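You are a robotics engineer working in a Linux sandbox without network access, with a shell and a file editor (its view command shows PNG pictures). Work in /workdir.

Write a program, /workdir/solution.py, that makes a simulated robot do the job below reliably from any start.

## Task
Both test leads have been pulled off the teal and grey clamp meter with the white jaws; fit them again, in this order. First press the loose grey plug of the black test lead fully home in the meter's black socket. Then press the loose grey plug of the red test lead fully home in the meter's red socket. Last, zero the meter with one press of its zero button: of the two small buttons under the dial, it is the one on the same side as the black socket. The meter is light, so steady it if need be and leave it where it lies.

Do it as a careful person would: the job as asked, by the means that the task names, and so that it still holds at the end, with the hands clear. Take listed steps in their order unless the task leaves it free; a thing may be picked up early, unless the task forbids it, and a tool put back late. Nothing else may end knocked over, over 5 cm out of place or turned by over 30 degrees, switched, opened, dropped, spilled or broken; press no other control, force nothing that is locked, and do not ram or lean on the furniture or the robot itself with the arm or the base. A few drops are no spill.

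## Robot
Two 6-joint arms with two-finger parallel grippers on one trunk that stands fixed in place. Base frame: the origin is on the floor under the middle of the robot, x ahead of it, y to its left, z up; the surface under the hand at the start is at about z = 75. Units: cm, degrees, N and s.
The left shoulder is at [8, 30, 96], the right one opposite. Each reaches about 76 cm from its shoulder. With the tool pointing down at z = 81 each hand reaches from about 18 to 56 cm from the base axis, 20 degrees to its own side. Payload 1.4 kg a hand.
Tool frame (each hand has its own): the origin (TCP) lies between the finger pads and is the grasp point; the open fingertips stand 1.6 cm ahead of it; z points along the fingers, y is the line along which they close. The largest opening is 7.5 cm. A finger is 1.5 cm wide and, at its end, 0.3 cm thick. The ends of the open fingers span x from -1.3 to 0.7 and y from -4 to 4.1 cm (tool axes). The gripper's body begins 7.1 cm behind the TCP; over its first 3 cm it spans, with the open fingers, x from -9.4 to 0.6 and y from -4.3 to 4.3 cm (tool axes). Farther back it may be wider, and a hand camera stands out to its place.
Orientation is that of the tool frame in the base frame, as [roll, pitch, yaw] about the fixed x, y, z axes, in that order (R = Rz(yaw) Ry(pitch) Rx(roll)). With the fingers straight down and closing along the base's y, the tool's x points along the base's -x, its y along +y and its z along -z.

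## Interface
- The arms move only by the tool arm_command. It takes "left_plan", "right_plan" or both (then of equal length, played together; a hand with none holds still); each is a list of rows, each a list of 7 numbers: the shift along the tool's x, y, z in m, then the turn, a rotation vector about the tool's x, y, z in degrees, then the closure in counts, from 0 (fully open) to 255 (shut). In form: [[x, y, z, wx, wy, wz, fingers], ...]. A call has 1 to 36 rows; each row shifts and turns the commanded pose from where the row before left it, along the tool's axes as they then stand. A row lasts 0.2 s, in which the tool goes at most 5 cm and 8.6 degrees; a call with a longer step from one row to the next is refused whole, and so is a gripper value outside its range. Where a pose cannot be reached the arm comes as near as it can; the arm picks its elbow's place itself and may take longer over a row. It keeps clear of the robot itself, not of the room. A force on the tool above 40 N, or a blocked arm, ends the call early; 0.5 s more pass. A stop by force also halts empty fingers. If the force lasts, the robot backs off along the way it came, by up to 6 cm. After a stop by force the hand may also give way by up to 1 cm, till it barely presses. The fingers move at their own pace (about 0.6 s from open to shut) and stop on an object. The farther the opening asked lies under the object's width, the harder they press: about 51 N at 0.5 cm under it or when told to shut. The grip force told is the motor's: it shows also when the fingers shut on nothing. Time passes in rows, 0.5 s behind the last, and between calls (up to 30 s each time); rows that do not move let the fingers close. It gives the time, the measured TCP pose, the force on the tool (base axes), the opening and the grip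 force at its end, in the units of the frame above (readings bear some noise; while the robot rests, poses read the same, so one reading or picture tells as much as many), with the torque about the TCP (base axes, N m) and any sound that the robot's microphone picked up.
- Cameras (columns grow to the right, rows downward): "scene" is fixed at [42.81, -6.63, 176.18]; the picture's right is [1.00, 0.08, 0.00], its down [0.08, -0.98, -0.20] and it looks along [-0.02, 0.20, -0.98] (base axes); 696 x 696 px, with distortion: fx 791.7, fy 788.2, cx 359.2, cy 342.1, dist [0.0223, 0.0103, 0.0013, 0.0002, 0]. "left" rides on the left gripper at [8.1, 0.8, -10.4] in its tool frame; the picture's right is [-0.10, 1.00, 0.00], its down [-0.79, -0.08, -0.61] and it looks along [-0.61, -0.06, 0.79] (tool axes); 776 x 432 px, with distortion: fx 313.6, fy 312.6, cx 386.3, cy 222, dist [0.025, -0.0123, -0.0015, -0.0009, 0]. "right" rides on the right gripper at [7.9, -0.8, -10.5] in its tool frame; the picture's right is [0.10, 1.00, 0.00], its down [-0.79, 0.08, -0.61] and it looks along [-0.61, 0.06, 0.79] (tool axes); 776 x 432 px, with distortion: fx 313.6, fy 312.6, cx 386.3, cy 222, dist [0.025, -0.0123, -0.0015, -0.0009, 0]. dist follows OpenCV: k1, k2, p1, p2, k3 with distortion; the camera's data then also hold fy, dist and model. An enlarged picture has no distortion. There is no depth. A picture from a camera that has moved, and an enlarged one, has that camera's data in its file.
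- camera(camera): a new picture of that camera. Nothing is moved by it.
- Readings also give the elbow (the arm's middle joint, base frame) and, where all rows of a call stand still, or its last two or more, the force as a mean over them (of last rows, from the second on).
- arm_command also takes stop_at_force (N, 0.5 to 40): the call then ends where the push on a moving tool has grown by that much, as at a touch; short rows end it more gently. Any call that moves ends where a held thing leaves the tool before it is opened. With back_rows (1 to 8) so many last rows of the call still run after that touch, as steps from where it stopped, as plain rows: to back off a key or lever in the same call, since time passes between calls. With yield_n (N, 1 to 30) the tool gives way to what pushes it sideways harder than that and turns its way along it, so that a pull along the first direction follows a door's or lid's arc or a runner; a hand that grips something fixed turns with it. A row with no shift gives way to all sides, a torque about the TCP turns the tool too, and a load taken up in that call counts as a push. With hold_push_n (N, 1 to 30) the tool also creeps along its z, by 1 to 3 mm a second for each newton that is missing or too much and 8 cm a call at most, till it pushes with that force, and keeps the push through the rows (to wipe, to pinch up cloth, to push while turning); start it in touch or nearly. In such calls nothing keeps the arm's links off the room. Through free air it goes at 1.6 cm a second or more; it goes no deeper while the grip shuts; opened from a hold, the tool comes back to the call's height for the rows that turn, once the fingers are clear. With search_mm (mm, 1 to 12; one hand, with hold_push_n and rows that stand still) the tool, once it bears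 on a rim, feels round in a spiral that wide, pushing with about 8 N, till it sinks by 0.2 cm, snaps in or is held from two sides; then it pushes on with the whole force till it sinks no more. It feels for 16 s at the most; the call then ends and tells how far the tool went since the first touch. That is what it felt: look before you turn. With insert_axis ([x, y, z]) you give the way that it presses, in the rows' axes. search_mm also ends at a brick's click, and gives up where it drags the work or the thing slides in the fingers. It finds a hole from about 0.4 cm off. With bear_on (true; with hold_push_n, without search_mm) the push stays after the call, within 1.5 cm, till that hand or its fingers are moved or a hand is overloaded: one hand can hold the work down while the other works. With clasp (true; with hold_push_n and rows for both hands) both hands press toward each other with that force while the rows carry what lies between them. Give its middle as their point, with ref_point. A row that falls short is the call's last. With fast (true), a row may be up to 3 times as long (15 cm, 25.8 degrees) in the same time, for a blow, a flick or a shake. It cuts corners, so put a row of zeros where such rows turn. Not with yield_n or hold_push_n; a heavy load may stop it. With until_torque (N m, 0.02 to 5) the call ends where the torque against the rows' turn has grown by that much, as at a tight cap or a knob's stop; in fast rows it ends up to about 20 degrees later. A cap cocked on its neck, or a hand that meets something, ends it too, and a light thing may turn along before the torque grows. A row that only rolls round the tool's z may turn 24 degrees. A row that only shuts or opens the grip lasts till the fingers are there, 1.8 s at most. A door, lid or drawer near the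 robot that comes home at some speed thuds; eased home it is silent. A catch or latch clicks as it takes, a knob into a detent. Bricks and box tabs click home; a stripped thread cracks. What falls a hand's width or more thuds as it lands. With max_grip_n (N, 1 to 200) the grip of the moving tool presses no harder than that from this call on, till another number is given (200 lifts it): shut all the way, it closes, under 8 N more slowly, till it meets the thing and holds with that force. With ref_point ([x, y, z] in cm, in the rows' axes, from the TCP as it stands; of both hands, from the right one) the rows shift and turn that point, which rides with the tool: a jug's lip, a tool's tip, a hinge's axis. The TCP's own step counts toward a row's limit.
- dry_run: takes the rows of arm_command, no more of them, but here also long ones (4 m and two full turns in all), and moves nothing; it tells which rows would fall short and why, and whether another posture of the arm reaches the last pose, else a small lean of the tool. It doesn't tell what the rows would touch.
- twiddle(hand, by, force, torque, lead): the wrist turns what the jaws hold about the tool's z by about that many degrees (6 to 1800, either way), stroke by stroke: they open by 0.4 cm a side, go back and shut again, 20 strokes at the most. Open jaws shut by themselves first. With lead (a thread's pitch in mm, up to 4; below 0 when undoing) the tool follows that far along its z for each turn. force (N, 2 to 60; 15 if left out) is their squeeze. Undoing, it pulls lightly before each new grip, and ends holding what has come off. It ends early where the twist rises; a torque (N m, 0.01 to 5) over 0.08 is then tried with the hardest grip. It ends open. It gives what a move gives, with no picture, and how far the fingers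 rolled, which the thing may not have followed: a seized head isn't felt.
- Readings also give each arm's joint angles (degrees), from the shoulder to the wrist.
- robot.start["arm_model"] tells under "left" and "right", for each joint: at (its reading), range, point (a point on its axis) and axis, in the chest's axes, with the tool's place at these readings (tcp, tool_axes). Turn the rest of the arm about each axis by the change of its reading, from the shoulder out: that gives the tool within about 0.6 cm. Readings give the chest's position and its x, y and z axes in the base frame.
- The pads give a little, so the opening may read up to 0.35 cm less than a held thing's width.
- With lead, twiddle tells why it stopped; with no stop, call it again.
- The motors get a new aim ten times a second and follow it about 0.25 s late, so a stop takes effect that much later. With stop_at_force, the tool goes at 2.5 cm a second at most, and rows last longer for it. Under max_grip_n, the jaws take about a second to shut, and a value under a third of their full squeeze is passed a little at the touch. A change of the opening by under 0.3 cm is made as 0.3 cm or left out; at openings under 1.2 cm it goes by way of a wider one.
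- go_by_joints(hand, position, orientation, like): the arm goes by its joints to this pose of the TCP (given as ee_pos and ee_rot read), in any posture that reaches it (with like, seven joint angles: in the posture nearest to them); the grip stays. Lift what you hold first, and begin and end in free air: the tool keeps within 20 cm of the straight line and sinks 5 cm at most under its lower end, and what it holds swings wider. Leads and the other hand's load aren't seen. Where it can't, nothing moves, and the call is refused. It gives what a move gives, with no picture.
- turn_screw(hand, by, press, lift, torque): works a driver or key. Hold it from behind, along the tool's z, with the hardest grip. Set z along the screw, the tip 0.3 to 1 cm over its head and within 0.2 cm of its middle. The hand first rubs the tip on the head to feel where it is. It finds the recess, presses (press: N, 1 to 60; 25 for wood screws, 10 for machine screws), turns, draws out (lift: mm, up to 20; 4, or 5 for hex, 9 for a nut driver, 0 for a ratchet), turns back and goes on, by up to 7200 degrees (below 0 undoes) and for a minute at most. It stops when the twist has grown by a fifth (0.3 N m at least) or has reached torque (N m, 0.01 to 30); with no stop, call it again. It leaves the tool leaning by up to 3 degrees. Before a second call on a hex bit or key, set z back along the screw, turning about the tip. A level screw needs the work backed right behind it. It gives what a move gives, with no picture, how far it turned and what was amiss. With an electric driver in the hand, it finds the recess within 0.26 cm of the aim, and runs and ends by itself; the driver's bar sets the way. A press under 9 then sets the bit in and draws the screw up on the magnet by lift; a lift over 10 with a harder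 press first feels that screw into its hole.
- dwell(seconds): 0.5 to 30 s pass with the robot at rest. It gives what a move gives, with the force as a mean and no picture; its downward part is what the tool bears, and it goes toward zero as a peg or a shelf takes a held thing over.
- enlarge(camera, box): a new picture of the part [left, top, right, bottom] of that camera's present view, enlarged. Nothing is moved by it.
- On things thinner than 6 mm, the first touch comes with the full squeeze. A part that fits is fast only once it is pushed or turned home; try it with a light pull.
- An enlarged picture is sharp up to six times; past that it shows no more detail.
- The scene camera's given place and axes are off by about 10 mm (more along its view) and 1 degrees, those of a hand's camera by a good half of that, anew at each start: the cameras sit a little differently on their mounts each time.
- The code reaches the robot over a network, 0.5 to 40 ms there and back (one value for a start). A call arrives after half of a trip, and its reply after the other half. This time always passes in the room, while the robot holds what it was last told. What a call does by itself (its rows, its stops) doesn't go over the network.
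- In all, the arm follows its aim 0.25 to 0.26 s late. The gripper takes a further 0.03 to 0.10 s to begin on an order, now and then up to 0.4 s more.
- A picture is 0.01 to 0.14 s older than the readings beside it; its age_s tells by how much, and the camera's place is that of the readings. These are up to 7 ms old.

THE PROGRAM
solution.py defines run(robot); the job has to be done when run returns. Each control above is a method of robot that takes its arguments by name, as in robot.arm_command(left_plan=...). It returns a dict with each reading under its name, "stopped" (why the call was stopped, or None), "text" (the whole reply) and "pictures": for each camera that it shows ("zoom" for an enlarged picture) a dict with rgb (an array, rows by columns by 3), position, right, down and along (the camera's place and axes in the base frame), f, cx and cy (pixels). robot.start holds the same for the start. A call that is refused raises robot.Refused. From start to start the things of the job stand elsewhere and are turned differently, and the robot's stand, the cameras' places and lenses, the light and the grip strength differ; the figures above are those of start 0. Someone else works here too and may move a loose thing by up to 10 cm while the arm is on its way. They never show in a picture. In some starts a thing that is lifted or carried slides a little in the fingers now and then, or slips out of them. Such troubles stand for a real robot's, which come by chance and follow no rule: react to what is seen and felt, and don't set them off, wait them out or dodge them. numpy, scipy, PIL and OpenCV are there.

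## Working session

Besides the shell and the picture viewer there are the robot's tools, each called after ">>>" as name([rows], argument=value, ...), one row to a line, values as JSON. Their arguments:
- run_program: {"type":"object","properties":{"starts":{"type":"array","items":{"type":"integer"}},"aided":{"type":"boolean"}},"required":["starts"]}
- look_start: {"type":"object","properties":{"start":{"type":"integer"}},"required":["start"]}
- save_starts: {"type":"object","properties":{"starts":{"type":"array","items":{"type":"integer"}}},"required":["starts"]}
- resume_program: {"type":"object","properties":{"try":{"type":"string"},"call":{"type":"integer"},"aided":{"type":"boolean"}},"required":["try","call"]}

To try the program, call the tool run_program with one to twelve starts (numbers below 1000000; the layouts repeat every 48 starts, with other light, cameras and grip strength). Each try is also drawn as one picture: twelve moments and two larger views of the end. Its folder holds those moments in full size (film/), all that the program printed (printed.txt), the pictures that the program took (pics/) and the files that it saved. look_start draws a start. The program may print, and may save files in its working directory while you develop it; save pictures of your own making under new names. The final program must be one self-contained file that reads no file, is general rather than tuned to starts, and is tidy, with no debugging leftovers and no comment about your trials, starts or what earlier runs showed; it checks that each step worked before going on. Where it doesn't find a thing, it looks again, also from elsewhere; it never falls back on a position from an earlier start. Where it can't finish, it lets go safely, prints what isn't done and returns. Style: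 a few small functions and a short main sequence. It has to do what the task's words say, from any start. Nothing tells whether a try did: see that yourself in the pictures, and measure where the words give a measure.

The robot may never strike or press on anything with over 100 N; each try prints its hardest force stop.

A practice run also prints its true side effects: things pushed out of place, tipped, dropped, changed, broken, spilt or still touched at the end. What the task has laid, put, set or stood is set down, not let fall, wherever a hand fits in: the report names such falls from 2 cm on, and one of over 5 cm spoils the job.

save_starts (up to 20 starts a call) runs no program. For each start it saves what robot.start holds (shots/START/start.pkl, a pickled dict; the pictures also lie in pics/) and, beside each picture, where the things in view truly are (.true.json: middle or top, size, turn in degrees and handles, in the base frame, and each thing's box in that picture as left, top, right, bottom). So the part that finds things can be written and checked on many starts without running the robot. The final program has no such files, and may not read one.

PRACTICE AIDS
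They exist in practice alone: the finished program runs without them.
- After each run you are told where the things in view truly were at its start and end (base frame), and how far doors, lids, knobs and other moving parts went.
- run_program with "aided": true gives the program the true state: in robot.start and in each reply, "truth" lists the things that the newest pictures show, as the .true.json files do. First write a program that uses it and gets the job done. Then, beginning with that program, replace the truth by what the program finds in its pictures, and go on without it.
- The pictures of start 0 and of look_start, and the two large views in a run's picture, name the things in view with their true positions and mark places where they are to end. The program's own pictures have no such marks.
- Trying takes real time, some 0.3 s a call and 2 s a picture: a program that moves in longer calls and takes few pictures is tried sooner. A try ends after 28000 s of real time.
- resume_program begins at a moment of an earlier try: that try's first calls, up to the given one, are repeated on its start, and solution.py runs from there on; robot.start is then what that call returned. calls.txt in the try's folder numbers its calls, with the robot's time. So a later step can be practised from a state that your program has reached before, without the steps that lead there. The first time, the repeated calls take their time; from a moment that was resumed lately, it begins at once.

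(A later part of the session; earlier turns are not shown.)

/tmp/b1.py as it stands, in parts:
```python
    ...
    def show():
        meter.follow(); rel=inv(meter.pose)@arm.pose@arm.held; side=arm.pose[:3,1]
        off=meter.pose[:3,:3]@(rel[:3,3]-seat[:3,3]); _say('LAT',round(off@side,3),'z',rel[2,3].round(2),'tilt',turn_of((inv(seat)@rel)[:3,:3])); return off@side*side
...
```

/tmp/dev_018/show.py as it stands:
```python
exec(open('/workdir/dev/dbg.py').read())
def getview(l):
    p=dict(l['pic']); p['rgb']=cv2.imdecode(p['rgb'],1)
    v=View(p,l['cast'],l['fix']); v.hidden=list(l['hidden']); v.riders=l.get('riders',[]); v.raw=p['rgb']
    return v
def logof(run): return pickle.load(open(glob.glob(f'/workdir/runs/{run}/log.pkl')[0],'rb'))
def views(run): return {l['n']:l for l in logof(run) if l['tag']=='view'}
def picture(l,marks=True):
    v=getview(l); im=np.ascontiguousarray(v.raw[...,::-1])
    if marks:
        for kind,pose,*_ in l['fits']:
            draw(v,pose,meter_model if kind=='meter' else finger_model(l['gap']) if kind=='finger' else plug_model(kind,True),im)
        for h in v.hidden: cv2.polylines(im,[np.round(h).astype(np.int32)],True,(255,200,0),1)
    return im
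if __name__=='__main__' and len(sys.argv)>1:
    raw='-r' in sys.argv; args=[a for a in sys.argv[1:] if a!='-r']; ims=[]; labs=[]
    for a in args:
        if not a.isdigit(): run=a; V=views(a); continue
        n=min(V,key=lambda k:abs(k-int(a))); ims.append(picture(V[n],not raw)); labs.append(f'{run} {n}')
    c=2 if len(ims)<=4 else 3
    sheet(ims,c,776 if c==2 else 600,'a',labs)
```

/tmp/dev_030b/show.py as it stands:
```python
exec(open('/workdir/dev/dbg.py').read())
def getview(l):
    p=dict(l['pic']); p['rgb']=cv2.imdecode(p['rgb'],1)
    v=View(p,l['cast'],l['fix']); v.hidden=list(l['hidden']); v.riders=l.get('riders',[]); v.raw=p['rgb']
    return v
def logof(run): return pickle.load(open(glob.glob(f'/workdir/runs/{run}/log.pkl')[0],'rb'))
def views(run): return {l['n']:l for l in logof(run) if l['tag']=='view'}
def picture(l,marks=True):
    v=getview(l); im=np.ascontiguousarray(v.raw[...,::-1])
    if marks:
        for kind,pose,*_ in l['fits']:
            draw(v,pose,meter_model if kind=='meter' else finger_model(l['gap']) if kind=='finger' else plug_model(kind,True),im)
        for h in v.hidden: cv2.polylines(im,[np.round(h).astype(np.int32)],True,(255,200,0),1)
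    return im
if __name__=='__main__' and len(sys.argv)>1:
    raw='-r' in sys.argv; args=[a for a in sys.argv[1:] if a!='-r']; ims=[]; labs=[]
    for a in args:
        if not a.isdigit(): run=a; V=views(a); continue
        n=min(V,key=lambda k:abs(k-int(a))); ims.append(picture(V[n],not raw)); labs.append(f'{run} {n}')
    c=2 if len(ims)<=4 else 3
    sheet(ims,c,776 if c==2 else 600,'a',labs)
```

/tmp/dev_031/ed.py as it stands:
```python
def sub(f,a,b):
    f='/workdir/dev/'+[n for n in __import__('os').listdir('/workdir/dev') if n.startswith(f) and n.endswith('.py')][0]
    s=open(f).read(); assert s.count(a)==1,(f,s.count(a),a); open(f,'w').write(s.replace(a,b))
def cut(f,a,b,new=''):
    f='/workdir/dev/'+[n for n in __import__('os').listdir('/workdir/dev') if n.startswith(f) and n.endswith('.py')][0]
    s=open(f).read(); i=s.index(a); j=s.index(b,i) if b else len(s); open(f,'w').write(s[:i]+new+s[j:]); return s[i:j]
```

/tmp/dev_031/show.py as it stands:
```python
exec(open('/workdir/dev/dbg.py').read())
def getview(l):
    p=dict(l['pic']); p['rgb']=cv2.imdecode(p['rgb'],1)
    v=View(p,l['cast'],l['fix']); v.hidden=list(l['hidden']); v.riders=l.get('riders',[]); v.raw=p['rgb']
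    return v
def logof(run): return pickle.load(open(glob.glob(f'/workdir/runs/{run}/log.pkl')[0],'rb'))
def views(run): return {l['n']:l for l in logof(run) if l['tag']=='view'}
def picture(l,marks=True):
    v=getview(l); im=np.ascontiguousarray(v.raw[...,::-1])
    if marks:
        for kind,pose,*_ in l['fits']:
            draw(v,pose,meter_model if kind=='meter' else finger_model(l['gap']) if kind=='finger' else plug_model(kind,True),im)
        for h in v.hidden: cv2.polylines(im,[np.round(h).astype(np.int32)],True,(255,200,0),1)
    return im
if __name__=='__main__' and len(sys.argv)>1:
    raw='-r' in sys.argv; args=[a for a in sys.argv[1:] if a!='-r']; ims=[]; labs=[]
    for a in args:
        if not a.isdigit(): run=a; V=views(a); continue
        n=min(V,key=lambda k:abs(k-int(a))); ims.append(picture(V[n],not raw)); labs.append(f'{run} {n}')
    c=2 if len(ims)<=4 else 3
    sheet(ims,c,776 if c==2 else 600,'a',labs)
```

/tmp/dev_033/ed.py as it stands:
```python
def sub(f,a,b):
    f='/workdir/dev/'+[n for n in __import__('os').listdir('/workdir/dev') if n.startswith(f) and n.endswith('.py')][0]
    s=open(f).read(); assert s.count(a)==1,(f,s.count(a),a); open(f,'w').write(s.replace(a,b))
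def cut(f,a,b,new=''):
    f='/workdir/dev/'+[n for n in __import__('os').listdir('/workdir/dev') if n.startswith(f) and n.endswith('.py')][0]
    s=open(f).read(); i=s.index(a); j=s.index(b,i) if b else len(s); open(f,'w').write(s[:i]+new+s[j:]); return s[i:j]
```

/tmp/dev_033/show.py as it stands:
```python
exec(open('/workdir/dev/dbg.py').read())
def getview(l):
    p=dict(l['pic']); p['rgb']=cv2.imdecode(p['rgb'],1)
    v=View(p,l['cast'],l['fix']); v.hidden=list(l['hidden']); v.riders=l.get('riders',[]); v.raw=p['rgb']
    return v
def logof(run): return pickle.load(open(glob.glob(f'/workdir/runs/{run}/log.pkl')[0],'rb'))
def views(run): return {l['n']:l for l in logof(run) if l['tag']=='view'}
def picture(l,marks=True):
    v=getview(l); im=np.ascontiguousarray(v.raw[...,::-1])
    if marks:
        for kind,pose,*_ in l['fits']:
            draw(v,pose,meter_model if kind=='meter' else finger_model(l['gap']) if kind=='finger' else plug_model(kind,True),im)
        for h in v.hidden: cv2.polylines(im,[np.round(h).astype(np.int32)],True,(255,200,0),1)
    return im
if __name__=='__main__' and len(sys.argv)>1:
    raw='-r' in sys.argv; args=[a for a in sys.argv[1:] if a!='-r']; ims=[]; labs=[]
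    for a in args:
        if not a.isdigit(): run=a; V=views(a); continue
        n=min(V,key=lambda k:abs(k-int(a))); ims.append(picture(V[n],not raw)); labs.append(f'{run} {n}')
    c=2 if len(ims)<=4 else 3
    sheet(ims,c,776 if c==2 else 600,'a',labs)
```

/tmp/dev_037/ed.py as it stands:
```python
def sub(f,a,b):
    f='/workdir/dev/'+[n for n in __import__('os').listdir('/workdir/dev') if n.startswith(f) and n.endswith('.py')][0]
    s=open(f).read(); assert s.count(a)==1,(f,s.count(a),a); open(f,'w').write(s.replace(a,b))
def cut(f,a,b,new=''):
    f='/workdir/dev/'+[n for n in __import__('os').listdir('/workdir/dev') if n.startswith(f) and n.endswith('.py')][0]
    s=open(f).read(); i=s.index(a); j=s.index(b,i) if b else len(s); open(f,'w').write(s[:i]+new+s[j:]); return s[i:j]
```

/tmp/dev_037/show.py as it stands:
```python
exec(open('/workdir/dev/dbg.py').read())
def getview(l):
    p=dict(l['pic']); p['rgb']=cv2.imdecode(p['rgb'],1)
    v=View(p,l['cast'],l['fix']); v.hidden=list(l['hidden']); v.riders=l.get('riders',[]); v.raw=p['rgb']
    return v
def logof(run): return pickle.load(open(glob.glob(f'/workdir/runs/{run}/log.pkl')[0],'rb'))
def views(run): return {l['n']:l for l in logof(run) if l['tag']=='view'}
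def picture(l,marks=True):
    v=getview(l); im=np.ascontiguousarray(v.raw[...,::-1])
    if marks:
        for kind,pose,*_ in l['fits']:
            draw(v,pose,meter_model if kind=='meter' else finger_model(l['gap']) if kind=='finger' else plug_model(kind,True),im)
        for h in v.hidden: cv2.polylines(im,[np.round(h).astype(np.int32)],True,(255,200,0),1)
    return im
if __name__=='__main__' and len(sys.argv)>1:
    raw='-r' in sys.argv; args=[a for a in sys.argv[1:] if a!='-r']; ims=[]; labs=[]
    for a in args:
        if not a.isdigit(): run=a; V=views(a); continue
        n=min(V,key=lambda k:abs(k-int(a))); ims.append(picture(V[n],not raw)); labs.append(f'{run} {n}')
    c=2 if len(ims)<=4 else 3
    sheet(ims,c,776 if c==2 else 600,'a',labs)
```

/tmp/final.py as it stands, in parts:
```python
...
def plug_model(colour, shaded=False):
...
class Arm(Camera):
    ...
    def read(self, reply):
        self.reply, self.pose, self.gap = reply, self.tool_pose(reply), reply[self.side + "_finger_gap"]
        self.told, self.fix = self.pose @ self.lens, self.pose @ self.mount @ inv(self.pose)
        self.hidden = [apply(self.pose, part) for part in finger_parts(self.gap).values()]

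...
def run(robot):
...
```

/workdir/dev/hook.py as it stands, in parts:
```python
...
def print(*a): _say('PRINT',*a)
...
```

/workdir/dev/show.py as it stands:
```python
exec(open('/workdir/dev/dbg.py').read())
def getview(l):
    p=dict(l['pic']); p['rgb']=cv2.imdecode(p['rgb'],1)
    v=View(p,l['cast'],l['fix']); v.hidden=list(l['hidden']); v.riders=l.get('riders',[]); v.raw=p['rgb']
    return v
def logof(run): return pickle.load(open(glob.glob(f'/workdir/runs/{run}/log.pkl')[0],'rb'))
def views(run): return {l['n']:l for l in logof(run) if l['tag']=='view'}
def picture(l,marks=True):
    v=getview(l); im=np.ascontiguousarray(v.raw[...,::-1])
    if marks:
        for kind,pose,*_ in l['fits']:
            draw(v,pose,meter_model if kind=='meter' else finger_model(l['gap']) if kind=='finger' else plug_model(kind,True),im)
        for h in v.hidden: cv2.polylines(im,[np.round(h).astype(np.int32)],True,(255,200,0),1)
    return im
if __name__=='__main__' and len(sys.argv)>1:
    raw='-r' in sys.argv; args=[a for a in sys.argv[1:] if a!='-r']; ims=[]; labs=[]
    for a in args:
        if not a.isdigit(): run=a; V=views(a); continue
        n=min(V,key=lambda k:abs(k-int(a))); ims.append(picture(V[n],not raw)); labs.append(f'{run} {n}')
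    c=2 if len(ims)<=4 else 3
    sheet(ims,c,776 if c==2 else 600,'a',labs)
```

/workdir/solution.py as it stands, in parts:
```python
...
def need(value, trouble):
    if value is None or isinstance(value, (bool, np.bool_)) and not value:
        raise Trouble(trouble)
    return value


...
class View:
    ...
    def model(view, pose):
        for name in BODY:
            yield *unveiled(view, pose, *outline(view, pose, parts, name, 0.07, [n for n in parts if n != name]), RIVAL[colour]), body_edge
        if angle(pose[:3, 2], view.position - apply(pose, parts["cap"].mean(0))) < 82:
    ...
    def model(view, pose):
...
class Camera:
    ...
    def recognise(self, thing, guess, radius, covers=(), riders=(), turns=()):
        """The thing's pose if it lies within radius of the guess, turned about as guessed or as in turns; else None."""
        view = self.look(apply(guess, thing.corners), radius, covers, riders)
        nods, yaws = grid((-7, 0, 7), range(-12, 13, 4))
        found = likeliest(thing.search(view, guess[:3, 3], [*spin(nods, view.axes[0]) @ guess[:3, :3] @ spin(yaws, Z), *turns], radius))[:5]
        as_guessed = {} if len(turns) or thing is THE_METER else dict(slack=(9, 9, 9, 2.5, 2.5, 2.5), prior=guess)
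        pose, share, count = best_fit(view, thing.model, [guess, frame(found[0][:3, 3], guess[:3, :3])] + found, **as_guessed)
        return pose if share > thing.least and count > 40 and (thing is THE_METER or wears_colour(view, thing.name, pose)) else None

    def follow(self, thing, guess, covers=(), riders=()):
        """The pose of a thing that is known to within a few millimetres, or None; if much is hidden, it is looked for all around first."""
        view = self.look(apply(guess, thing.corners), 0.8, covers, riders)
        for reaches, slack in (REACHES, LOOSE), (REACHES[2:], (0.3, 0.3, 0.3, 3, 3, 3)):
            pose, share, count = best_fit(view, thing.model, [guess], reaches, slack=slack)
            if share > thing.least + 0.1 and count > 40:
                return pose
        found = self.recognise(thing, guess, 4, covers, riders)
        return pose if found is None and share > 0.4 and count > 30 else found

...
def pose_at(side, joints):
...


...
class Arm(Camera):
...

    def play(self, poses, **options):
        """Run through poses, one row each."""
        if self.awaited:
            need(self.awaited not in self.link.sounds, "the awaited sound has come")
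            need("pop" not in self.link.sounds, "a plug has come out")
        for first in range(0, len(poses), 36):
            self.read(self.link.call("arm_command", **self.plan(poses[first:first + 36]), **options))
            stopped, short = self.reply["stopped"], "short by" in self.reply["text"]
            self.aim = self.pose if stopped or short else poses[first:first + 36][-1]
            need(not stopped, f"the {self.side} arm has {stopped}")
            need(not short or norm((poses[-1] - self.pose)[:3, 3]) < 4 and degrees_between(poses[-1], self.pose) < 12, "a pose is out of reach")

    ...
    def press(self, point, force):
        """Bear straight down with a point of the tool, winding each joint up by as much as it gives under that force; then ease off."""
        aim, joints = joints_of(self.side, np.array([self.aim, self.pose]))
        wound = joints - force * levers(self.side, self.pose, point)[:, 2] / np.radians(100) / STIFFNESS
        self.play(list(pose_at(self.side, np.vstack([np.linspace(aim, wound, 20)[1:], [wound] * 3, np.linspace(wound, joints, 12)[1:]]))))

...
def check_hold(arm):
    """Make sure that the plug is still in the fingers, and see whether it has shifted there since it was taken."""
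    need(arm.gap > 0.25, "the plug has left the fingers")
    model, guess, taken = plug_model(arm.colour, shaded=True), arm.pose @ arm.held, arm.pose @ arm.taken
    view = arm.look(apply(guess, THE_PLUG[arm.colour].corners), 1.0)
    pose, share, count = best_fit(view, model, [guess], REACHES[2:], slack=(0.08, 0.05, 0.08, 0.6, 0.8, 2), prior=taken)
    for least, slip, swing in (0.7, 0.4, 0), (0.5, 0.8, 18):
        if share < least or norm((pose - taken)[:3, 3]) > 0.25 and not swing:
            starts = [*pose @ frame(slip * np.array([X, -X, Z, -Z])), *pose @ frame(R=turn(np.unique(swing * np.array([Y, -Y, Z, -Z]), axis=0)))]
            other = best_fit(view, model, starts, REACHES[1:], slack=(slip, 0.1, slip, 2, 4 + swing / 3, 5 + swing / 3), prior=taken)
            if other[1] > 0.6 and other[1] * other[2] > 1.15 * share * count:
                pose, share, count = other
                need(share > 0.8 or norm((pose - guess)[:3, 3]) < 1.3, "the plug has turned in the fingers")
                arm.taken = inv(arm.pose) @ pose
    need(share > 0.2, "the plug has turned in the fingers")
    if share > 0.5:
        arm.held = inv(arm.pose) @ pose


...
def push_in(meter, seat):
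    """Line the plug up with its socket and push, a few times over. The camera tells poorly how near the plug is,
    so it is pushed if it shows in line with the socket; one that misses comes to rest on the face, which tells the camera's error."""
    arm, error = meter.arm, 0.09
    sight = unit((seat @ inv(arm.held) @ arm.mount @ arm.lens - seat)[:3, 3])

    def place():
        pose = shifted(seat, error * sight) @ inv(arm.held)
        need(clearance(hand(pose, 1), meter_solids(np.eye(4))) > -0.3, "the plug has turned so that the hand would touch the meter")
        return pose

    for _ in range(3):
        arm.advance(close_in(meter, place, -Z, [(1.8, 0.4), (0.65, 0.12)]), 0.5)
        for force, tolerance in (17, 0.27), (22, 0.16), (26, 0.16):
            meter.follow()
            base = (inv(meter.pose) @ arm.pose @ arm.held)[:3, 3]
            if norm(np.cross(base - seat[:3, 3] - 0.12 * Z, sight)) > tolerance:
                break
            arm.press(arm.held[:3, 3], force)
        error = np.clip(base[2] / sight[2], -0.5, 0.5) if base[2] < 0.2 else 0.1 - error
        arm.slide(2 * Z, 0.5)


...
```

```bash
cd /workdir; python3 dev/show.py 039_start250 53 122 157 197 352 153
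```

```text
(no output)
```

View /workdir/viz/a.png

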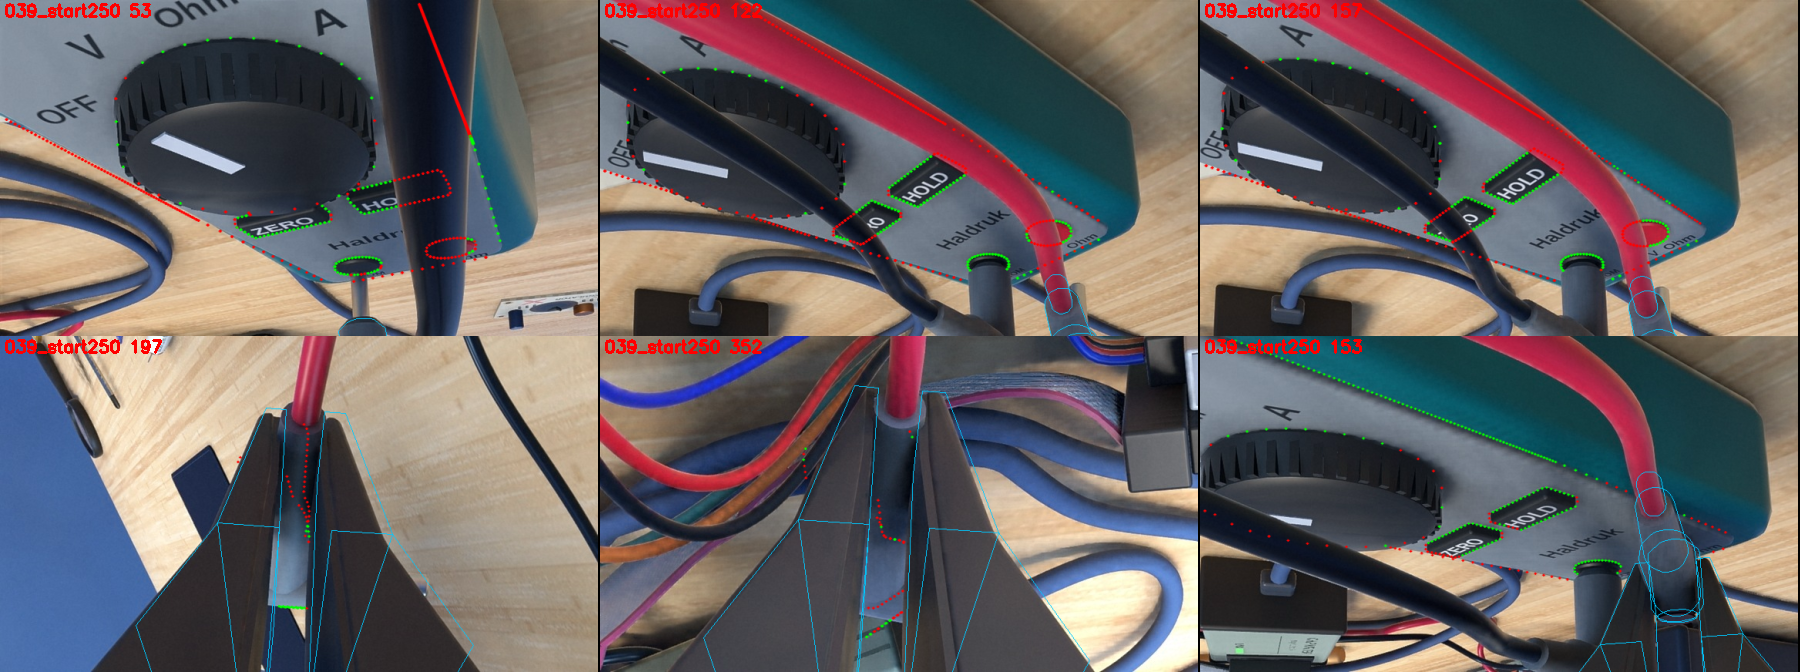

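```bash
cd /workdir; for f in runs/03[0-9]_*/log.txt; do grep -B4 'PRINT.*turned in the fingers' $f | grep -E 'fit|PRINT' | sed -E 's/\[[^]]*\] z\[[^]]*\]//; s/  +/ /g' | cut -c1-110 | sed "s|^|$(basename $(dirname $f)) |"; done
```

```text
030_start45 425 720.3 fit left red h-153 0.00 0 moved [0. 0. 0.] 0
030_start45 425 720.3 fit left red h-153 0.00 0 moved [0. 0. 0.] 0
030_start45 425 720.3 fit left red h-153 0.00 0 moved [0. 0. 0.] 0
030_start45 425 720.3 PRINT Starting this step again: the plug has turned in the fingers.
031_start58 214 370.5 fit right red h155 0.00 0 moved [0. 0. 0.] 0
031_start58 214 370.5 fit right red h155 0.00 0 moved [0. 0. 0.] 0
031_start58 214 370.5 fit right red h155 0.00 0 moved [0. 0. 0.] 0
031_start58 214 370.5 PRINT Starting this step again: the plug has turned in the fingers.
031_start58 395 689.8 fit left red h179 0.16 6 moved [-0.01 -0.02 0.02] 1
031_start58 395 689.8 fit left red h177 0.44 27 moved [ 0.41 -0.01 -0.09] 6
031_start58 395 689.8 fit left red h-176 0.43 17 moved [ 0.53 -0.02 0.32] 8
031_start58 395 689.8 PRINT Starting this step again: the plug has turned in the fingers.
037_start192 212 290.1 fit left red h177 0.46 31 moved [-0.11 0.07 0.04] 2
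037_start192 212 290.1 fit left red h175 0.55 35 moved [-0.03 0.01 0.16] 2
037_start192 212 290.1 fit left red h177 0.72 25 moved [-0.64 0.45 1.73] 8
037_start192 212 290.1 PRINT Lifting the plug again: the plug has turned in the fingers.
037_start233 144 194.9 fit left black h-174 0.00 0 moved [0. 0. 0.] 0
037_start233 144 194.9 fit left black h-174 0.00 0 moved [0.41 0.02 0.03] 0
037_start233 144 194.9 fit left black h-176 0.24 17 moved [ 0.38 -0.37 -0.17] 7
037_start233 144 194.9 PRINT Starting this step again: the plug has turned in the fingers.
037_start237  76 154.0 fit left black h-31 0.07 9 moved [-0.29 -0.12 -0.05] 2
037_start237  76 154.0 fit left black h-36 0.09 12 moved [-0.52 0.26 -0.12] 6
037_start237  76 154.0 fit left black h-42 0.13 14 moved [ 0.33 -0.27 0.21] 15
037_start237  76 154.0 PRINT Starting this step again: the plug has turned in the fingers.
039_start250 197 453.8 fit right red h-61 0.00 0 moved [-0.08 0.03 -0.01] 1
039_start250 197 453.8 fit right red h-64 0.33 10 moved [-0.1 0.55 0.23] 3
039_start250 197 453.8 fit right red h-66 0.49 11 moved [-0.4 0.82 -0. ] 12
039_start250 197 453.8 PRINT Starting this step again: the plug has turned in the fingers.
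039_start250 352 788.1 fit right red h-176 0.00 0 moved [ 0.06 -0.14 0.07] 1
039_start250 352 788.1 fit right red h-175 0.31 7 moved [ 0.95 -0.25 0.23] 3
039_start250 352 788.1 fit right red h-171 0.42 11 moved [ 1.63 -0.16 0.07] 9
039_start250 352 788.1 PRINT Starting this step again: the plug has turned in the fingers.
039_start255 192 404.4 fit right red h61 0.00 0 moved [0. 0. 0.] 0
039_start255 192 404.4 fit right red h61 0.00 0 moved [0. 0. 0.] 0
039_start255 192 404.4 fit right red h55 0.37 18 moved [-0.77 -1.54 0.04] 16
039_start255 192 404.4 PRINT Lifting the plug again: the plug has turned in the fingers.
039_start255 216 431.1 fit right red h61 0.00 0 moved [0. 0. 0.] 0
039_start255 216 431.1 fit right red h63 0.34 16 moved [-0.52 -0.9 0.04] 6
039_start255 216 431.1 fit right red h54 0.36 17 moved [-0.73 -1.59 0.06] 17
039_start255 216 431.1 PRINT Lifting the plug again: the plug has turned in the fingers.
```

```bash
cd /workdir; cat dev/show.py | head -50; python3 - <<'E'
import subprocess,cv2,numpy as np
ims=[]
for r,ns in (('030_start45',[425]),('031_start58',[214,395]),('037_start192',[212]),('037_start233',[144]),('037_start237',[76]),('039_start255',[192,216])):
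    for n in ns:
        subprocess.run(['python3','dev/show.py',r,str(n)])
        im=cv2.imread('viz/a.png'); print(im.shape); ims.append(im[:336,:600])
while len(ims)%3: ims.append(np.zeros_like(ims[0]))
cv2.imwrite('viz/a.png',np.vstack([np.hstack(ims[i:i+3]) for i in range(0,len(ims),3)]))
E
```

```text
exec(open('/workdir/dev/dbg.py').read())
def getview(l):
    p=dict(l['pic']); p['rgb']=cv2.imdecode(p['rgb'],1)
    v=View(p,l['cast'],l['fix']); v.hidden=list(l['hidden']); v.riders=l.get('riders',[]); v.raw=p['rgb']
    return v
def logof(run): return pickle.load(open(glob.glob(f'/workdir/runs/{run}/log.pkl')[0],'rb'))
def views(run): return {l['n']:l for l in logof(run) if l['tag']=='view'}
def picture(l,marks=True):
    v=getview(l); im=np.ascontiguousarray(v.raw[...,::-1])
    if marks:
        for kind,pose,*_ in l['fits']:
            draw(v,pose,meter_model if kind=='meter' else finger_model(l['gap']) if kind=='finger' else plug_model(kind,True),im)
        for h in v.hidden: cv2.polylines(im,[np.round(h).astype(np.int32)],True,(255,200,0),1)
    return im
if __name__=='__main__' and len(sys.argv)>1:
    raw='-r' in sys.argv; args=[a for a in sys.argv[1:] if a!='-r']; ims=[]; labs=[]
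    for a in args:
        if not a.isdigit(): run=a; V=views(a); continue
        n=min(V,key=lambda k:abs(k-int(a))); ims.append(picture(V[n],not raw)); labs.append(f'{run} {n}')
    c=2 if len(ims)<=4 else 3
    sheet(ims,c,776 if c==2 else 600,'a',labs)
(434, 1552, 3)
(434, 1552, 3)
(434, 1552, 3)
(434, 1552, 3)
(434, 1552, 3)
(434, 1552, 3)
(434, 1552, 3)
(434, 1552, 3)
```

View /workdir/viz/a.png

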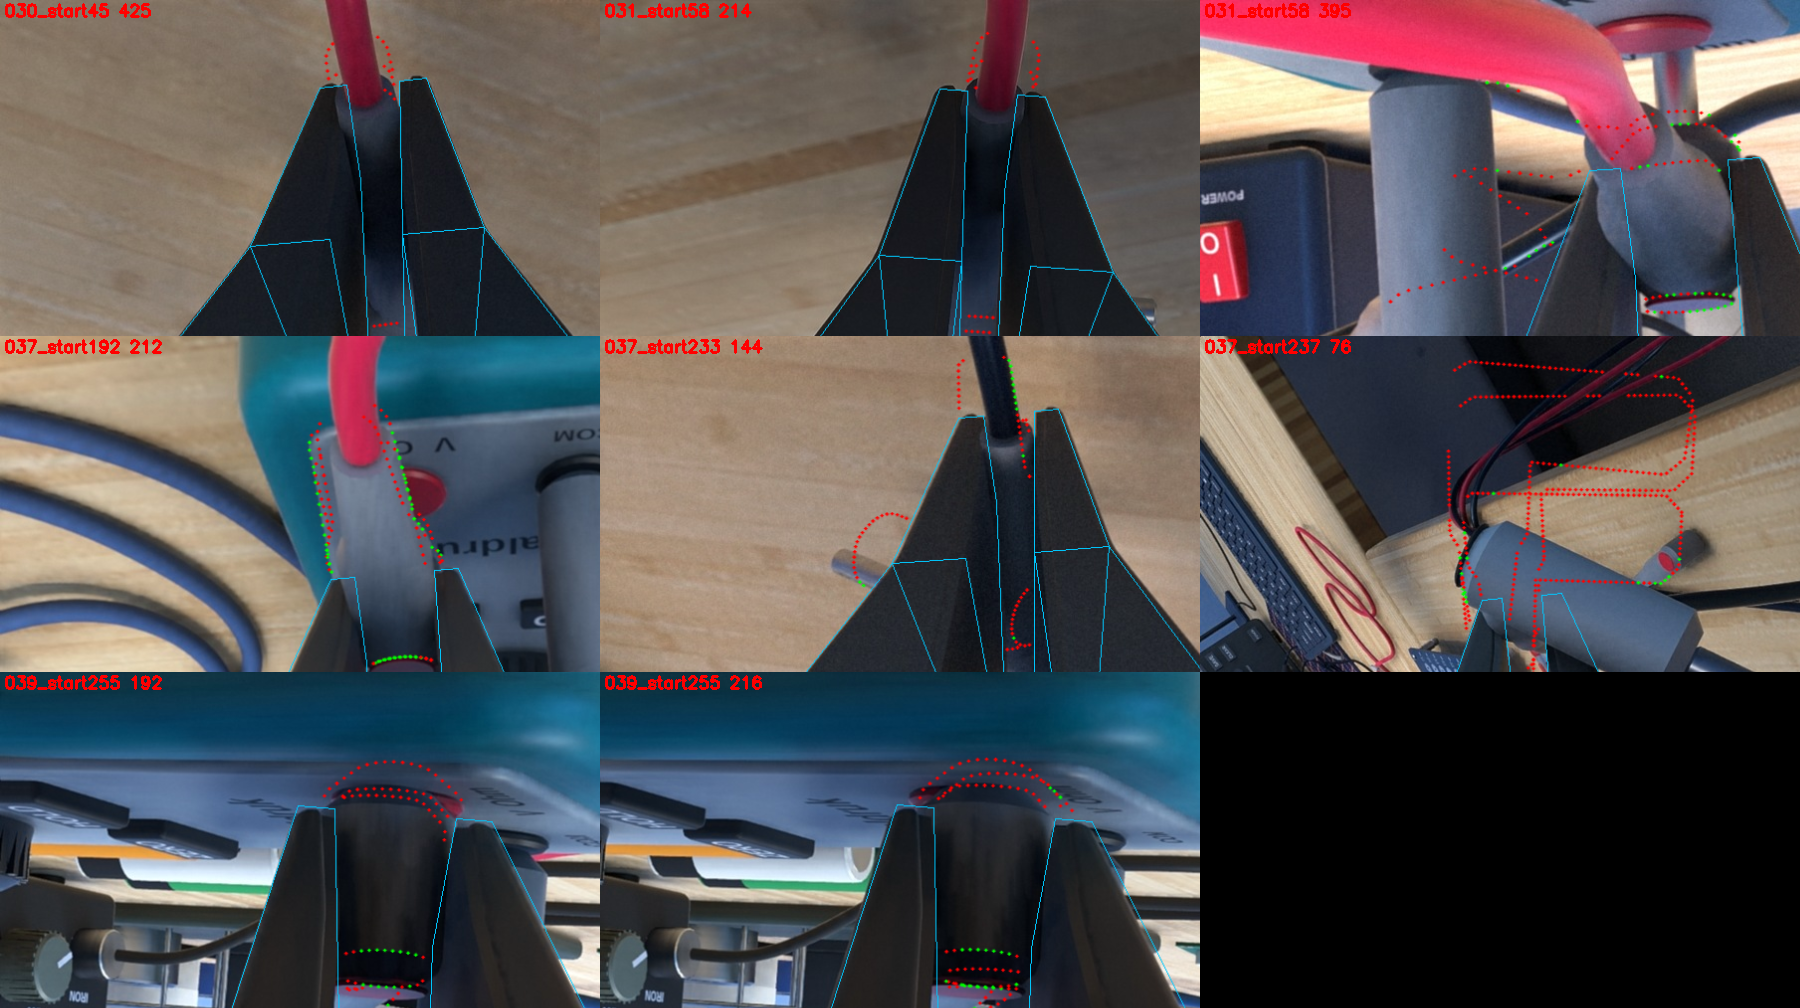

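```bash
cd /workdir; cat > /tmp/t73.py <<'E'
import sys; sys.argv=sys.argv[:1]
exec(open('/workdir/dev/show.py').read())
for r,ns in (('030_start45',[425]),('031_start58',[214,395]),('037_start192',[212]),('037_start233',[144]),('037_start237',[76]),('039_start255',[192,216]),('039_start250',[197,352])):
    V=views(r)
    for n in ns:
        l=V[n]; v=getview(l); kind,pose,share,count,guess=l['fits'][0]
        print(r,n,sum(len(p) for p,*_ in plug_model(kind,True)(v,guess)),share)
E
python3 /tmp/t73.py; awk '$1>=39 && $1<=56' runs/039_start274/log.txt | cut -c1-170 | grep -E 'move |base|PRESS|STOP|nudge'
```

```text
030_start45 425 8 0.0
031_start58 214 6 0.0
031_start58 395 39 0.16225191950798035
037_start192 212 64 0.462895929813385
037_start233 144 5 0.0
037_start237 76 107 0.07301121205091476
039_start255 192 18 0.0
039_start255 216 18 0.0
039_start250 197 12 0.0
039_start250 352 12 0.0
 40  87.7   move l 10 [61.64  1.1  82.88] h-29 t43 r-5 lag [-0.03  0.23 -0.82] F [ 0.8 -1.2  2. ] gap 0.97 lee13
 42  87.7   base [-0.08 -0.18  2.12]
 42  87.7  nudge [ 0.03  0.07 -1.26]
 43  90.5   move l 4 [61.65  1.19 81.68] h-29 t44 r-5 lag [-0.    0.21 -0.9 ] F [ 0.1 -0.2  1.9] gap 0.97 lee13
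 45  90.5   base [-0.13  0.03  0.94]
 45  90.5  nudge [ 0.05 -0.14 -1.2 ]
 46  93.2   move l 6 [61.8   1.06 80.87] h-30 t44 r-5 lag [-0.09  0.21 -1.3 ] F [-8.8  3.7  3.3] gap 0.97 lee13
 48  93.2   base [-0.08  0.04  0.19]
 49 103.2   move l 33 [61.74  1.03 80.99] h-30 t44 r-5 lag [ 0.06  0.03 -0.12] F [-7.3  3.2  1.2] gap 0.97 lee13
 49 103.2 PRESS 17
 51 103.2   base [-0.05  0.03  0.25]
 52 113.9   move l 33 [61.74  1.05 80.97] h-30 t43 r-5 lag [ 0.   -0.02  0.02] F [-10.    5.8   1.8] gap 0.97 lee13
 52 113.9 PRESS 22
 54 113.9   base [-0.03  0.    0.21]
 55 121.9 STOPPED stopped in row 20 (left hand): the arm was blocked; the commanded pose is now the measured one
 56 123.2   move l 4 [60.8   1.44 83.88] h-30 t39 r-5 lag [ 1.25 -0.67  2.97] F [-0.1 -0.1 -1.9] gap 0.97 lee9
```

```bash
cd /workdir; awk '$1>=60 && $1<=138' runs/039_start274/log.txt | cut -c1-150 | grep -E 'move |base|PRESS|STOP' | sed -E 's/ +/ /g' | head -70; python3 dev/show.py 039_start274 47 48 54 75 133 136
```

```text
 61 137.2 move l 10 [61.5 0.49 84.74] h-11 t43 r-6 lag [ 0.96 -0.29 0.72] F [-0.9 0.2 1.5] gap 0.97 lee12
 63 137.2 base [ 0.25 -1.03 3.87]
 64 140.0 move l 8 [61.37 1.23 82.86] h-12 t41 r-5 lag [ 1.05 -0.25 0.65] F [ 0.7 -1.5 1.6] gap 0.97 lee12
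 66 140.0 base [-0.19 -0.06 2.13]
 67 141.9 move l 4 [61.4 1.25 81.71] h-11 t41 r-5 lag [ 1.12 -0.34 0.53] F [ 1.7 -1.9 2.1] gap 0.97 lee12
 69 141.9 base [-0.1 0.05 0.96]
 70 144.0 move l 6 [61.41 1.25 80.8 ] h-12 t41 r-5 lag [ 1.13 -0.5 0.21] F [ 0.3 -1.5 3.1] gap 0.97 lee13
 72 144.0 base [-0.08 0.08 0.22]
 73 153.0 move l 33 [61.03 1.49 80.86] h-11 t40 r-5 lag [ 0.38 -0.24 -0.06] F [ 3.3 -2.7 1.9] gap 0.97 lee12
 73 153.0 PRESS 17
 75 153.0 base [-0.16 0.25 0.16]
 76 156.5 move l 4 [60.14 1.9 81. ] h-11 t37 r-4 lag [ 1.27 -0.65 1.8 ] F [-9.4 4.9 0.2] gap 0.97 lee11
 77 159.0 move l 10 [60.61 1.39 83.38] h-10 t47 r-6 lag [ 0.99 -0.35 1.18] F [ 2.2 -2.3 0.3] gap 0.97 lee24
 80 159.0 base [-0.52 -0.16 2.68]
 81 164.6 move l 3 [60.59 1.54 83.03] h-10 t47 r-6 lag [ 1.1 -0.34 0.98] F [-0.3 0.2 1.6] gap 0.97 lee24
 84 164.6 base [-0.67 0.02 2.39]
 85 169.8 move l 4 [60.77 1.49 81.93] h-10 t48 r-6 lag [ 1.12 -0.41 0.68] F [-2.1 0.9 2.6] gap 0.97 lee24
 88 169.8 base [-0.53 0.08 1.28]
 89 175.4 move l 6 [60.98 1.33 80.77] h-11 t48 r-7 lag [ 0.98 -0.41 0.42] F [-2.4 0.4 1.9] gap 0.97 lee24
 91 175.4 base [-0.11 0.03 -0.33]
 92 177.9 move l 4 [60.72 1.42 80.85] h-11 t47 r-6 lag [ 1.24 -0.5 2.34] F [-5.9 3.3 -1.4] gap 0.97 lee23
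 93 180.4 move l 10 [61.51 1.29 83.59] h-10 t48 r-6 lag [ 1.14 -0.38 1.76] F [ 3.1 -2. 1.1] gap 0.97 lee21
 96 180.4 base [ 1. -0.32 2.74]
 97 186.1 move l 3 [61.09 1.53 82.76] h-10 t47 r-6 lag [ 1.13 -0.39 1.73] F [ 0.3 -0.1 -0.6] gap 0.97 lee22
100 186.1 base [0.27 0.03 1.95]
101 191.5 move l 4 [61.45 1.33 82.57] h-11 t48 r-6 lag [ 0.99 -0.42 0.71] F [-0.7 0.2 1.8] gap 0.97 lee22
104 191.5 base [ 0.73 -0.1 1.85]
105 197.0 move l 4 [61.29 1.33 81.63] h-11 t48 r-7 lag [ 0.96 -0.47 0.55] F [-0.9 -0.6 1.2] gap 0.97 lee23
108 197.0 base [ 0.36 -0.09 0.93]
109 202.3 move l 2 [61.34 1.32 81.32] h-11 t49 r-7 lag [ 1.07 -0.47 0.68] F [ 0.3 -0.9 2.4] gap 0.97 lee23
112 202.3 base [-0.11 0.04 0.71]
113 209.3 move l 10 [62.21 1.08 82.67] h-9 t43 r-4 lag [ 0.93 -0.4 0.62] F [ 0.4 -0.8 1.6] gap 0.97 lee10
115 209.3 base [ 0.82 -0.15 1.97]
116 210.9 move l 4 [61.79 1.26 81.01] h-9 t42 r-4 lag [ 1.01 -0.56 0.99] F [ 1.7 -1.2 0.7] gap 0.97 lee12
118 210.9 base [0.39 0.14 0.27]
119 214.3 move l 10 [61.67 1.15 82.1 ] h-9 t42 r-5 lag [ 1.08 -0.43 1.49] F [-2.8 0.6 -0.7] gap 0.97 lee12
121 214.3 base [ 0.3 -0.12 1.32]
122 215.7 move l 3 [61.77 1.15 82.07] h-9 t42 r-5 lag [ 1.15 -0.46 0.89] F [-3.5 2.6 1.1] gap 0.97 lee12
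124 215.7 base [ 0.42 -0.15 1.33]
125 217.3 move l 3 [61.87 1.13 81.52] h-9 t42 r-5 lag [ 1.12 -0.43 0.8 ] F [-2. 1.4 1.1] gap 0.97 lee12
127 217.3 base [ 0.52 -0.13 0.77]
128 219.4 move l 6 [61.98 1.06 80.8 ] h-10 t43 r-5 lag [ 0.96 -0.42 0.28] F [ 0.2 -1.4 3.9] gap 0.97 lee13
130 219.4 base [ 0.62 -0.15 0.23]
131 228.0 move l 33 [61.59 1.18 80.83] h-10 t42 r-5 lag [ 0.39 -0.12 -0.03] F [-7.9 4.5 1.1] gap 0.97 lee12
131 228.0 PRESS 17
133 228.0 base [ 0.4 -0.06 0.25]
134 235.8 move l 33 [60.84 1.63 80.84] h-9 t40 r-4 lag [ 0.75 -0.45 -0.01] F [ 2. -1.5 2. ] gap 0.97 lee12
134 235.8 PRESS 22
136 235.8 base [0.05 0.09 0.24]
137 241.6 STOPPED stopped in row 21 (left hand): the arm was blocked; the commanded pose is now the measured one
138 242.9 move l 4 [59.88 2.11 84.01] h-9 t36 r-3 lag [ 1.34 -0.68 2.79] F [-0.2 0.1 -2.8] gap 0.97 lee10
```

View /workdir/viz/a.png

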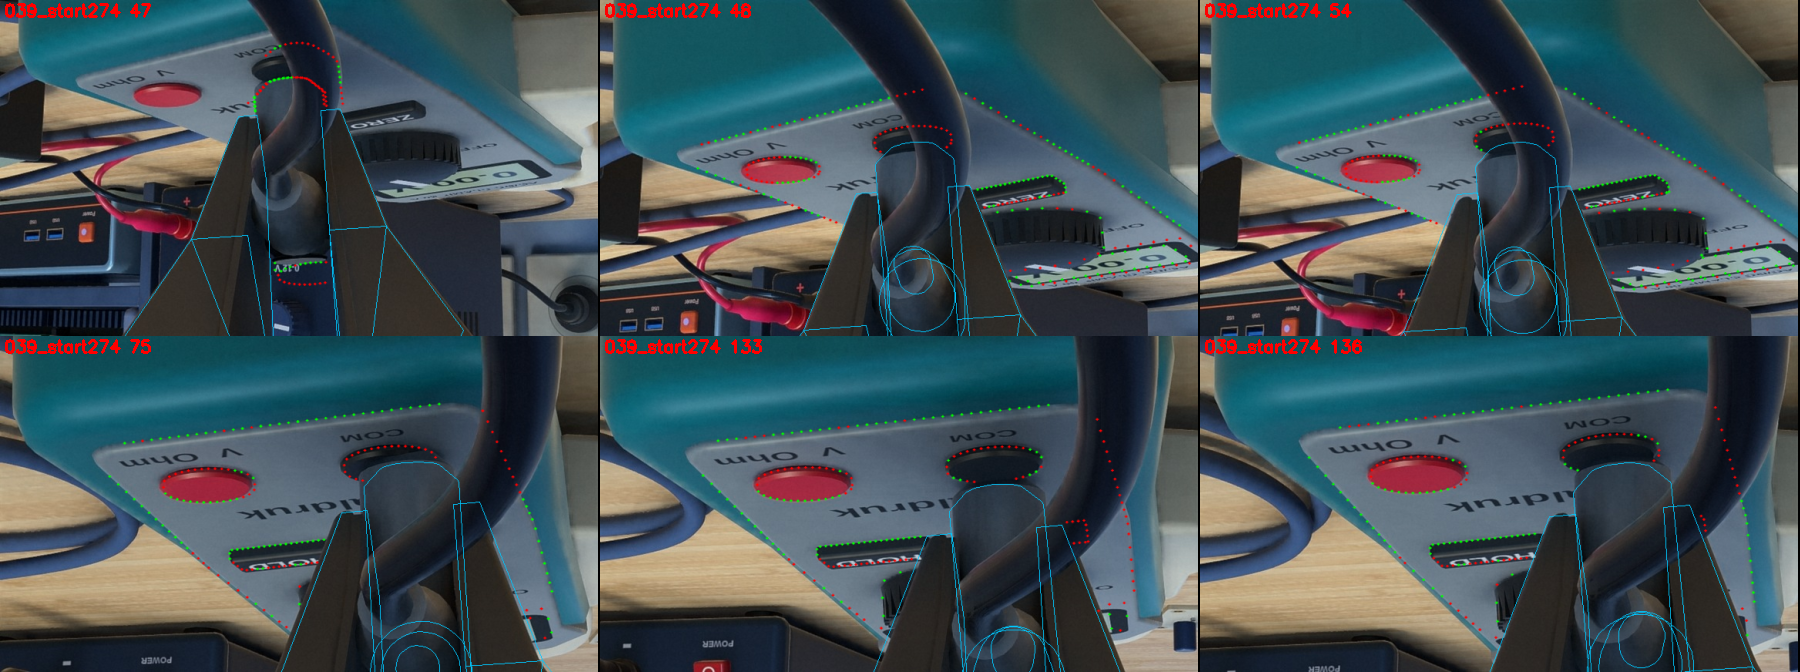

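```bash
cd /workdir; cat > /tmp/t74.py <<'E'
import glob,re
tot=0
for f in sorted(glob.glob('/workdir/runs/03[5-9]_*/log.txt')):
    seq=[];last=None
    for l in open(f):
        w=l.split()
        if len(w)<3: continue
        if w[2]=='CARRY': seq=[' '.join(w[2:])]; last=None
        elif w[2]=='base': last=re.sub(r'\s+',' ',l.split('base')[1].strip())
        elif w[2]=='PRESS': seq.append(f'{last}P{w[3]}')
        elif w[2]=='STOPPED': seq.append(f'{last}BLOCK')
        elif w[2]=='HEARD' and 'snap' in l: seq.append('SNAP')
        elif w[2]=='move' and ' 4 [' in l and seq and ('P1' in seq[-1] or 'P2' in seq[-1]) and '/' not in seq[-1]: seq.append(f'/{last}/')
        elif w[2]=='INSERT':
            tot+=1
            n=sum('P' in s and '[' in s for s in seq)
            if n>1 or w[3]=='False': print(f.split('/')[3],w[0],' '.join(seq),w[3])
print(tot)
E
python3 /tmp/t74.py | cut -c1-420
```

```text
037_start192 163 CARRY yaw -174 sl4 h-6 t34 r-2 [ 0.05 -0.17 0.39]P17 /[-0.22 -0.16 0.19]/ [ 0.48 -0. 0.09]P17 [0.34 0.09 0.03]P22 [0.29 0.06 0.17]P26 /[0.29 0.06 0.17]/ False
037_start192 213 CARRY yaw 180 sl4 h-12 t35 r-5 [ 0.04 -0.15 0.12]P17 /[ 0.01 -0.13 0.11]/ False
037_start197 79 CARRY yaw 126 sl0 h-23 t42 r-5 [0.05 0.17 0.17]P17 /[0.1 0.27 0.16]/ SNAP [-0.06 0.07 0.33]P17 True
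037_start211 116 CARRY yaw 156 sl0 h-23 t22 r-1 [0.11 0.03 0.11]P17 SNAP [ 0.08 -0.02 0.1 ]P22 True
037_start212 154 CARRY yaw -6 sl0 h-20 t39 r-1 False
037_start212 224 CARRY yaw 54 sl0 h53 t33 r-3 [0.1 0.09 0.28]P17 /[ 0.02 0.11 -0.1 ]/ [0.02 0.09 0.18]P17 [0.04 0.14 0.17]P22 [0.16 0.09 0.19]BLOCK False
037_start212 299 CARRY yaw -12 sl4 h-35 t61 r-2 False
037_start212 385 CARRY yaw 6 sl4 h-17 t58 r-5 [ 0.15 -0.02 0.25]P17 /[-0.04 -0.24 0.14]/ [ 0.83 -0.16 0.48]P17 /[ 0.76 -0.27 0.17]/ [ 0.62 -0.09 0.49]P17 /[ 0.54 -0.2 0.22]/ False
039_start243 94 CARRY yaw -174 sl0 h-9 t24 r0 [0.24 0.2 0.18]P17 /[0.06 0.32 0.01]/ SNAP [-0.05 -0.01 0.3 ]P17 True
039_start250 55 CARRY yaw -18 sl4 h-19 t46 r-1 False
039_start250 90 CARRY yaw -24 sl0 h-24 t43 r0 [-0.11 0.07 0.17]P17 [ 0.01 -0.02 0.22]P22 [-0.01 0.01 0.19]BLOCK SNAP True
039_start250 124 CARRY yaw -36 sl4 h-38 t36 r-1 False
039_start250 159 CARRY yaw -36 sl4 h-37 t36 r-0 False
039_start255 193 CARRY yaw 60 sl0 h63 t43 r-0 False
039_start255 217 CARRY yaw 60 sl0 h63 t48 r-0 False
039_start255 317 CARRY yaw -162 sl0 h19 t32 r-2 [0.18 0.04 0.14]P17 [0. 0.07 0.16]P22 /[-0.09 -0.02 0.1 ]/ SNAP [-0.2 -0.09 0.39]P17 True
039_start267 91 CARRY yaw 84 sl0 h55 t10 r2 [-0.25 -0.01 0.36]P17 /[-0.27 0.05 0.06]/ SNAP [0.01 0.09 0.41]P17 True
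039_start274 56 CARRY yaw 156 sl0 h-27 t41 r-4 [-0.08 0.04 0.19]P17 [-0.05 0.03 0.25]P22 [-0.03 0. 0.21]BLOCK False
039_start274 138 CARRY yaw 174 sl0 h-11 t36 r-4 [-0.08 0.08 0.22]P17 /[-0.16 0.25 0.16]/ [ 0.62 -0.15 0.23]P17 [ 0.4 -0.06 0.25]P22 [0.05 0.09 0.24]BLOCK False
039_start279 132 CARRY yaw -174 sl4 h-49 t18 r-2 [-0.12 -0.02 0.15]P17 [-0.15 -0.02 0.2 ]P22 [-0.1 0.02 0.16]P26 /[-0.1 0.02 0.16]/ SNAP [ 0.1 -0.02 0.5 ]P17 True
039_start280 190 CARRY yaw 60 sl0 h84 t34 r3 [-0.04 -0.12 0.38]P17 /[-0.21 -0.3 0.24]/ [0.2 0.09 0.1 ]P17 /[0.18 0.09 0.09]/ SNAP [-0.03 -0.14 0.39]P17 True
039_start285 157 CARRY yaw -24 sl0 h68 t30 r-1 [ 0.09 -0.19 0.08]P17 [ 0.44 -0.3 -0.05]P22 /[ 0.33 -0.3 -0.03]/ [ 0.13 -0.24 0.06]P17 /[ 0.11 -0.4 0.08]/ SNAP [-0.15 0.04 0.36]P17 True
56
```

```bash
cd /workdir; cp -r dev /tmp/dev_039; python3 - <<'E'
exec(open('dev/ed.py').read())
sub('p3_','''        return pose if share > thing.least and count > 40 and (thing''','''        return pose if share > thing.least and count > (30 if as_guessed else 40) and (thing''')
sub('p3_','''        return pose if found is None and share > 0.4 and count > 30 else found''','''        return pose if found is None and (share > 0.4 and count > 30 or share > 0.22 and count > 90) else found''')
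sub('p6_','''    """Make sure that the plug is still in the fingers, and see whether it has shifted there since it was taken."""''','''    """Make sure that the plug is still in the fingers and, unless they hide it, see whether it has shifted there since it was taken."""''')
sub('p6_','''    need(share > 0.2, "the plug has turned in the fingers")''','''    need(share > 0.2 or sum(len(points) for points, *_ in model(view, guess)) < 50, "the plug has turned in the fingers")''')
sub('p6_','''if base[2] < 0.2 else 0.1 - error''','''if base[2] < (0.3 if force == 26 else 0.2) else 0.1 - error''')
sub('p4_','''    def play(self, poses, **options):''','''    def play(self, poses, may_stall=False, **options):''')
sub('p4_','''            need(not stopped, f"the''','''            need(not stopped or may_stall and "blocked" in stopped, f"the''')
sub('p4_','''        self.play(list(pose_at(self.side, np.vstack([np.linspace(aim, wound, 20)[1:], [wound] * 3, np.linspace(wound, joints, 12)[1:]]))))''','''        ramps = np.vstack([np.linspace(aim, wound, 20)[1:], [wound] * 3, np.linspace(wound, joints, 12)[1:]])
        self.play(list(pose_at(self.side, ramps)), may_stall=True)''')
E
cat dev/lim.sh; sh dev/lim.sh 900; grep -n '_LIMIT' solution.py | head -3; wc -l solution.py
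```

```text
# build with a sim-time limit
cd /workdir; sh dev/build.sh >/dev/null; sed -i "s/globals().get('_LIMIT',[0-9]*)/$1/" solution.py; grep -c "_LIMIT=$1" solution.py
1
1735:_LOG=[]; _TXT=[]; _S={'t':0,'n':0,'view':None}; _LIMIT=900
1745:            if _S['t']>_LIMIT: raise _Late()
1805 solution.py
```

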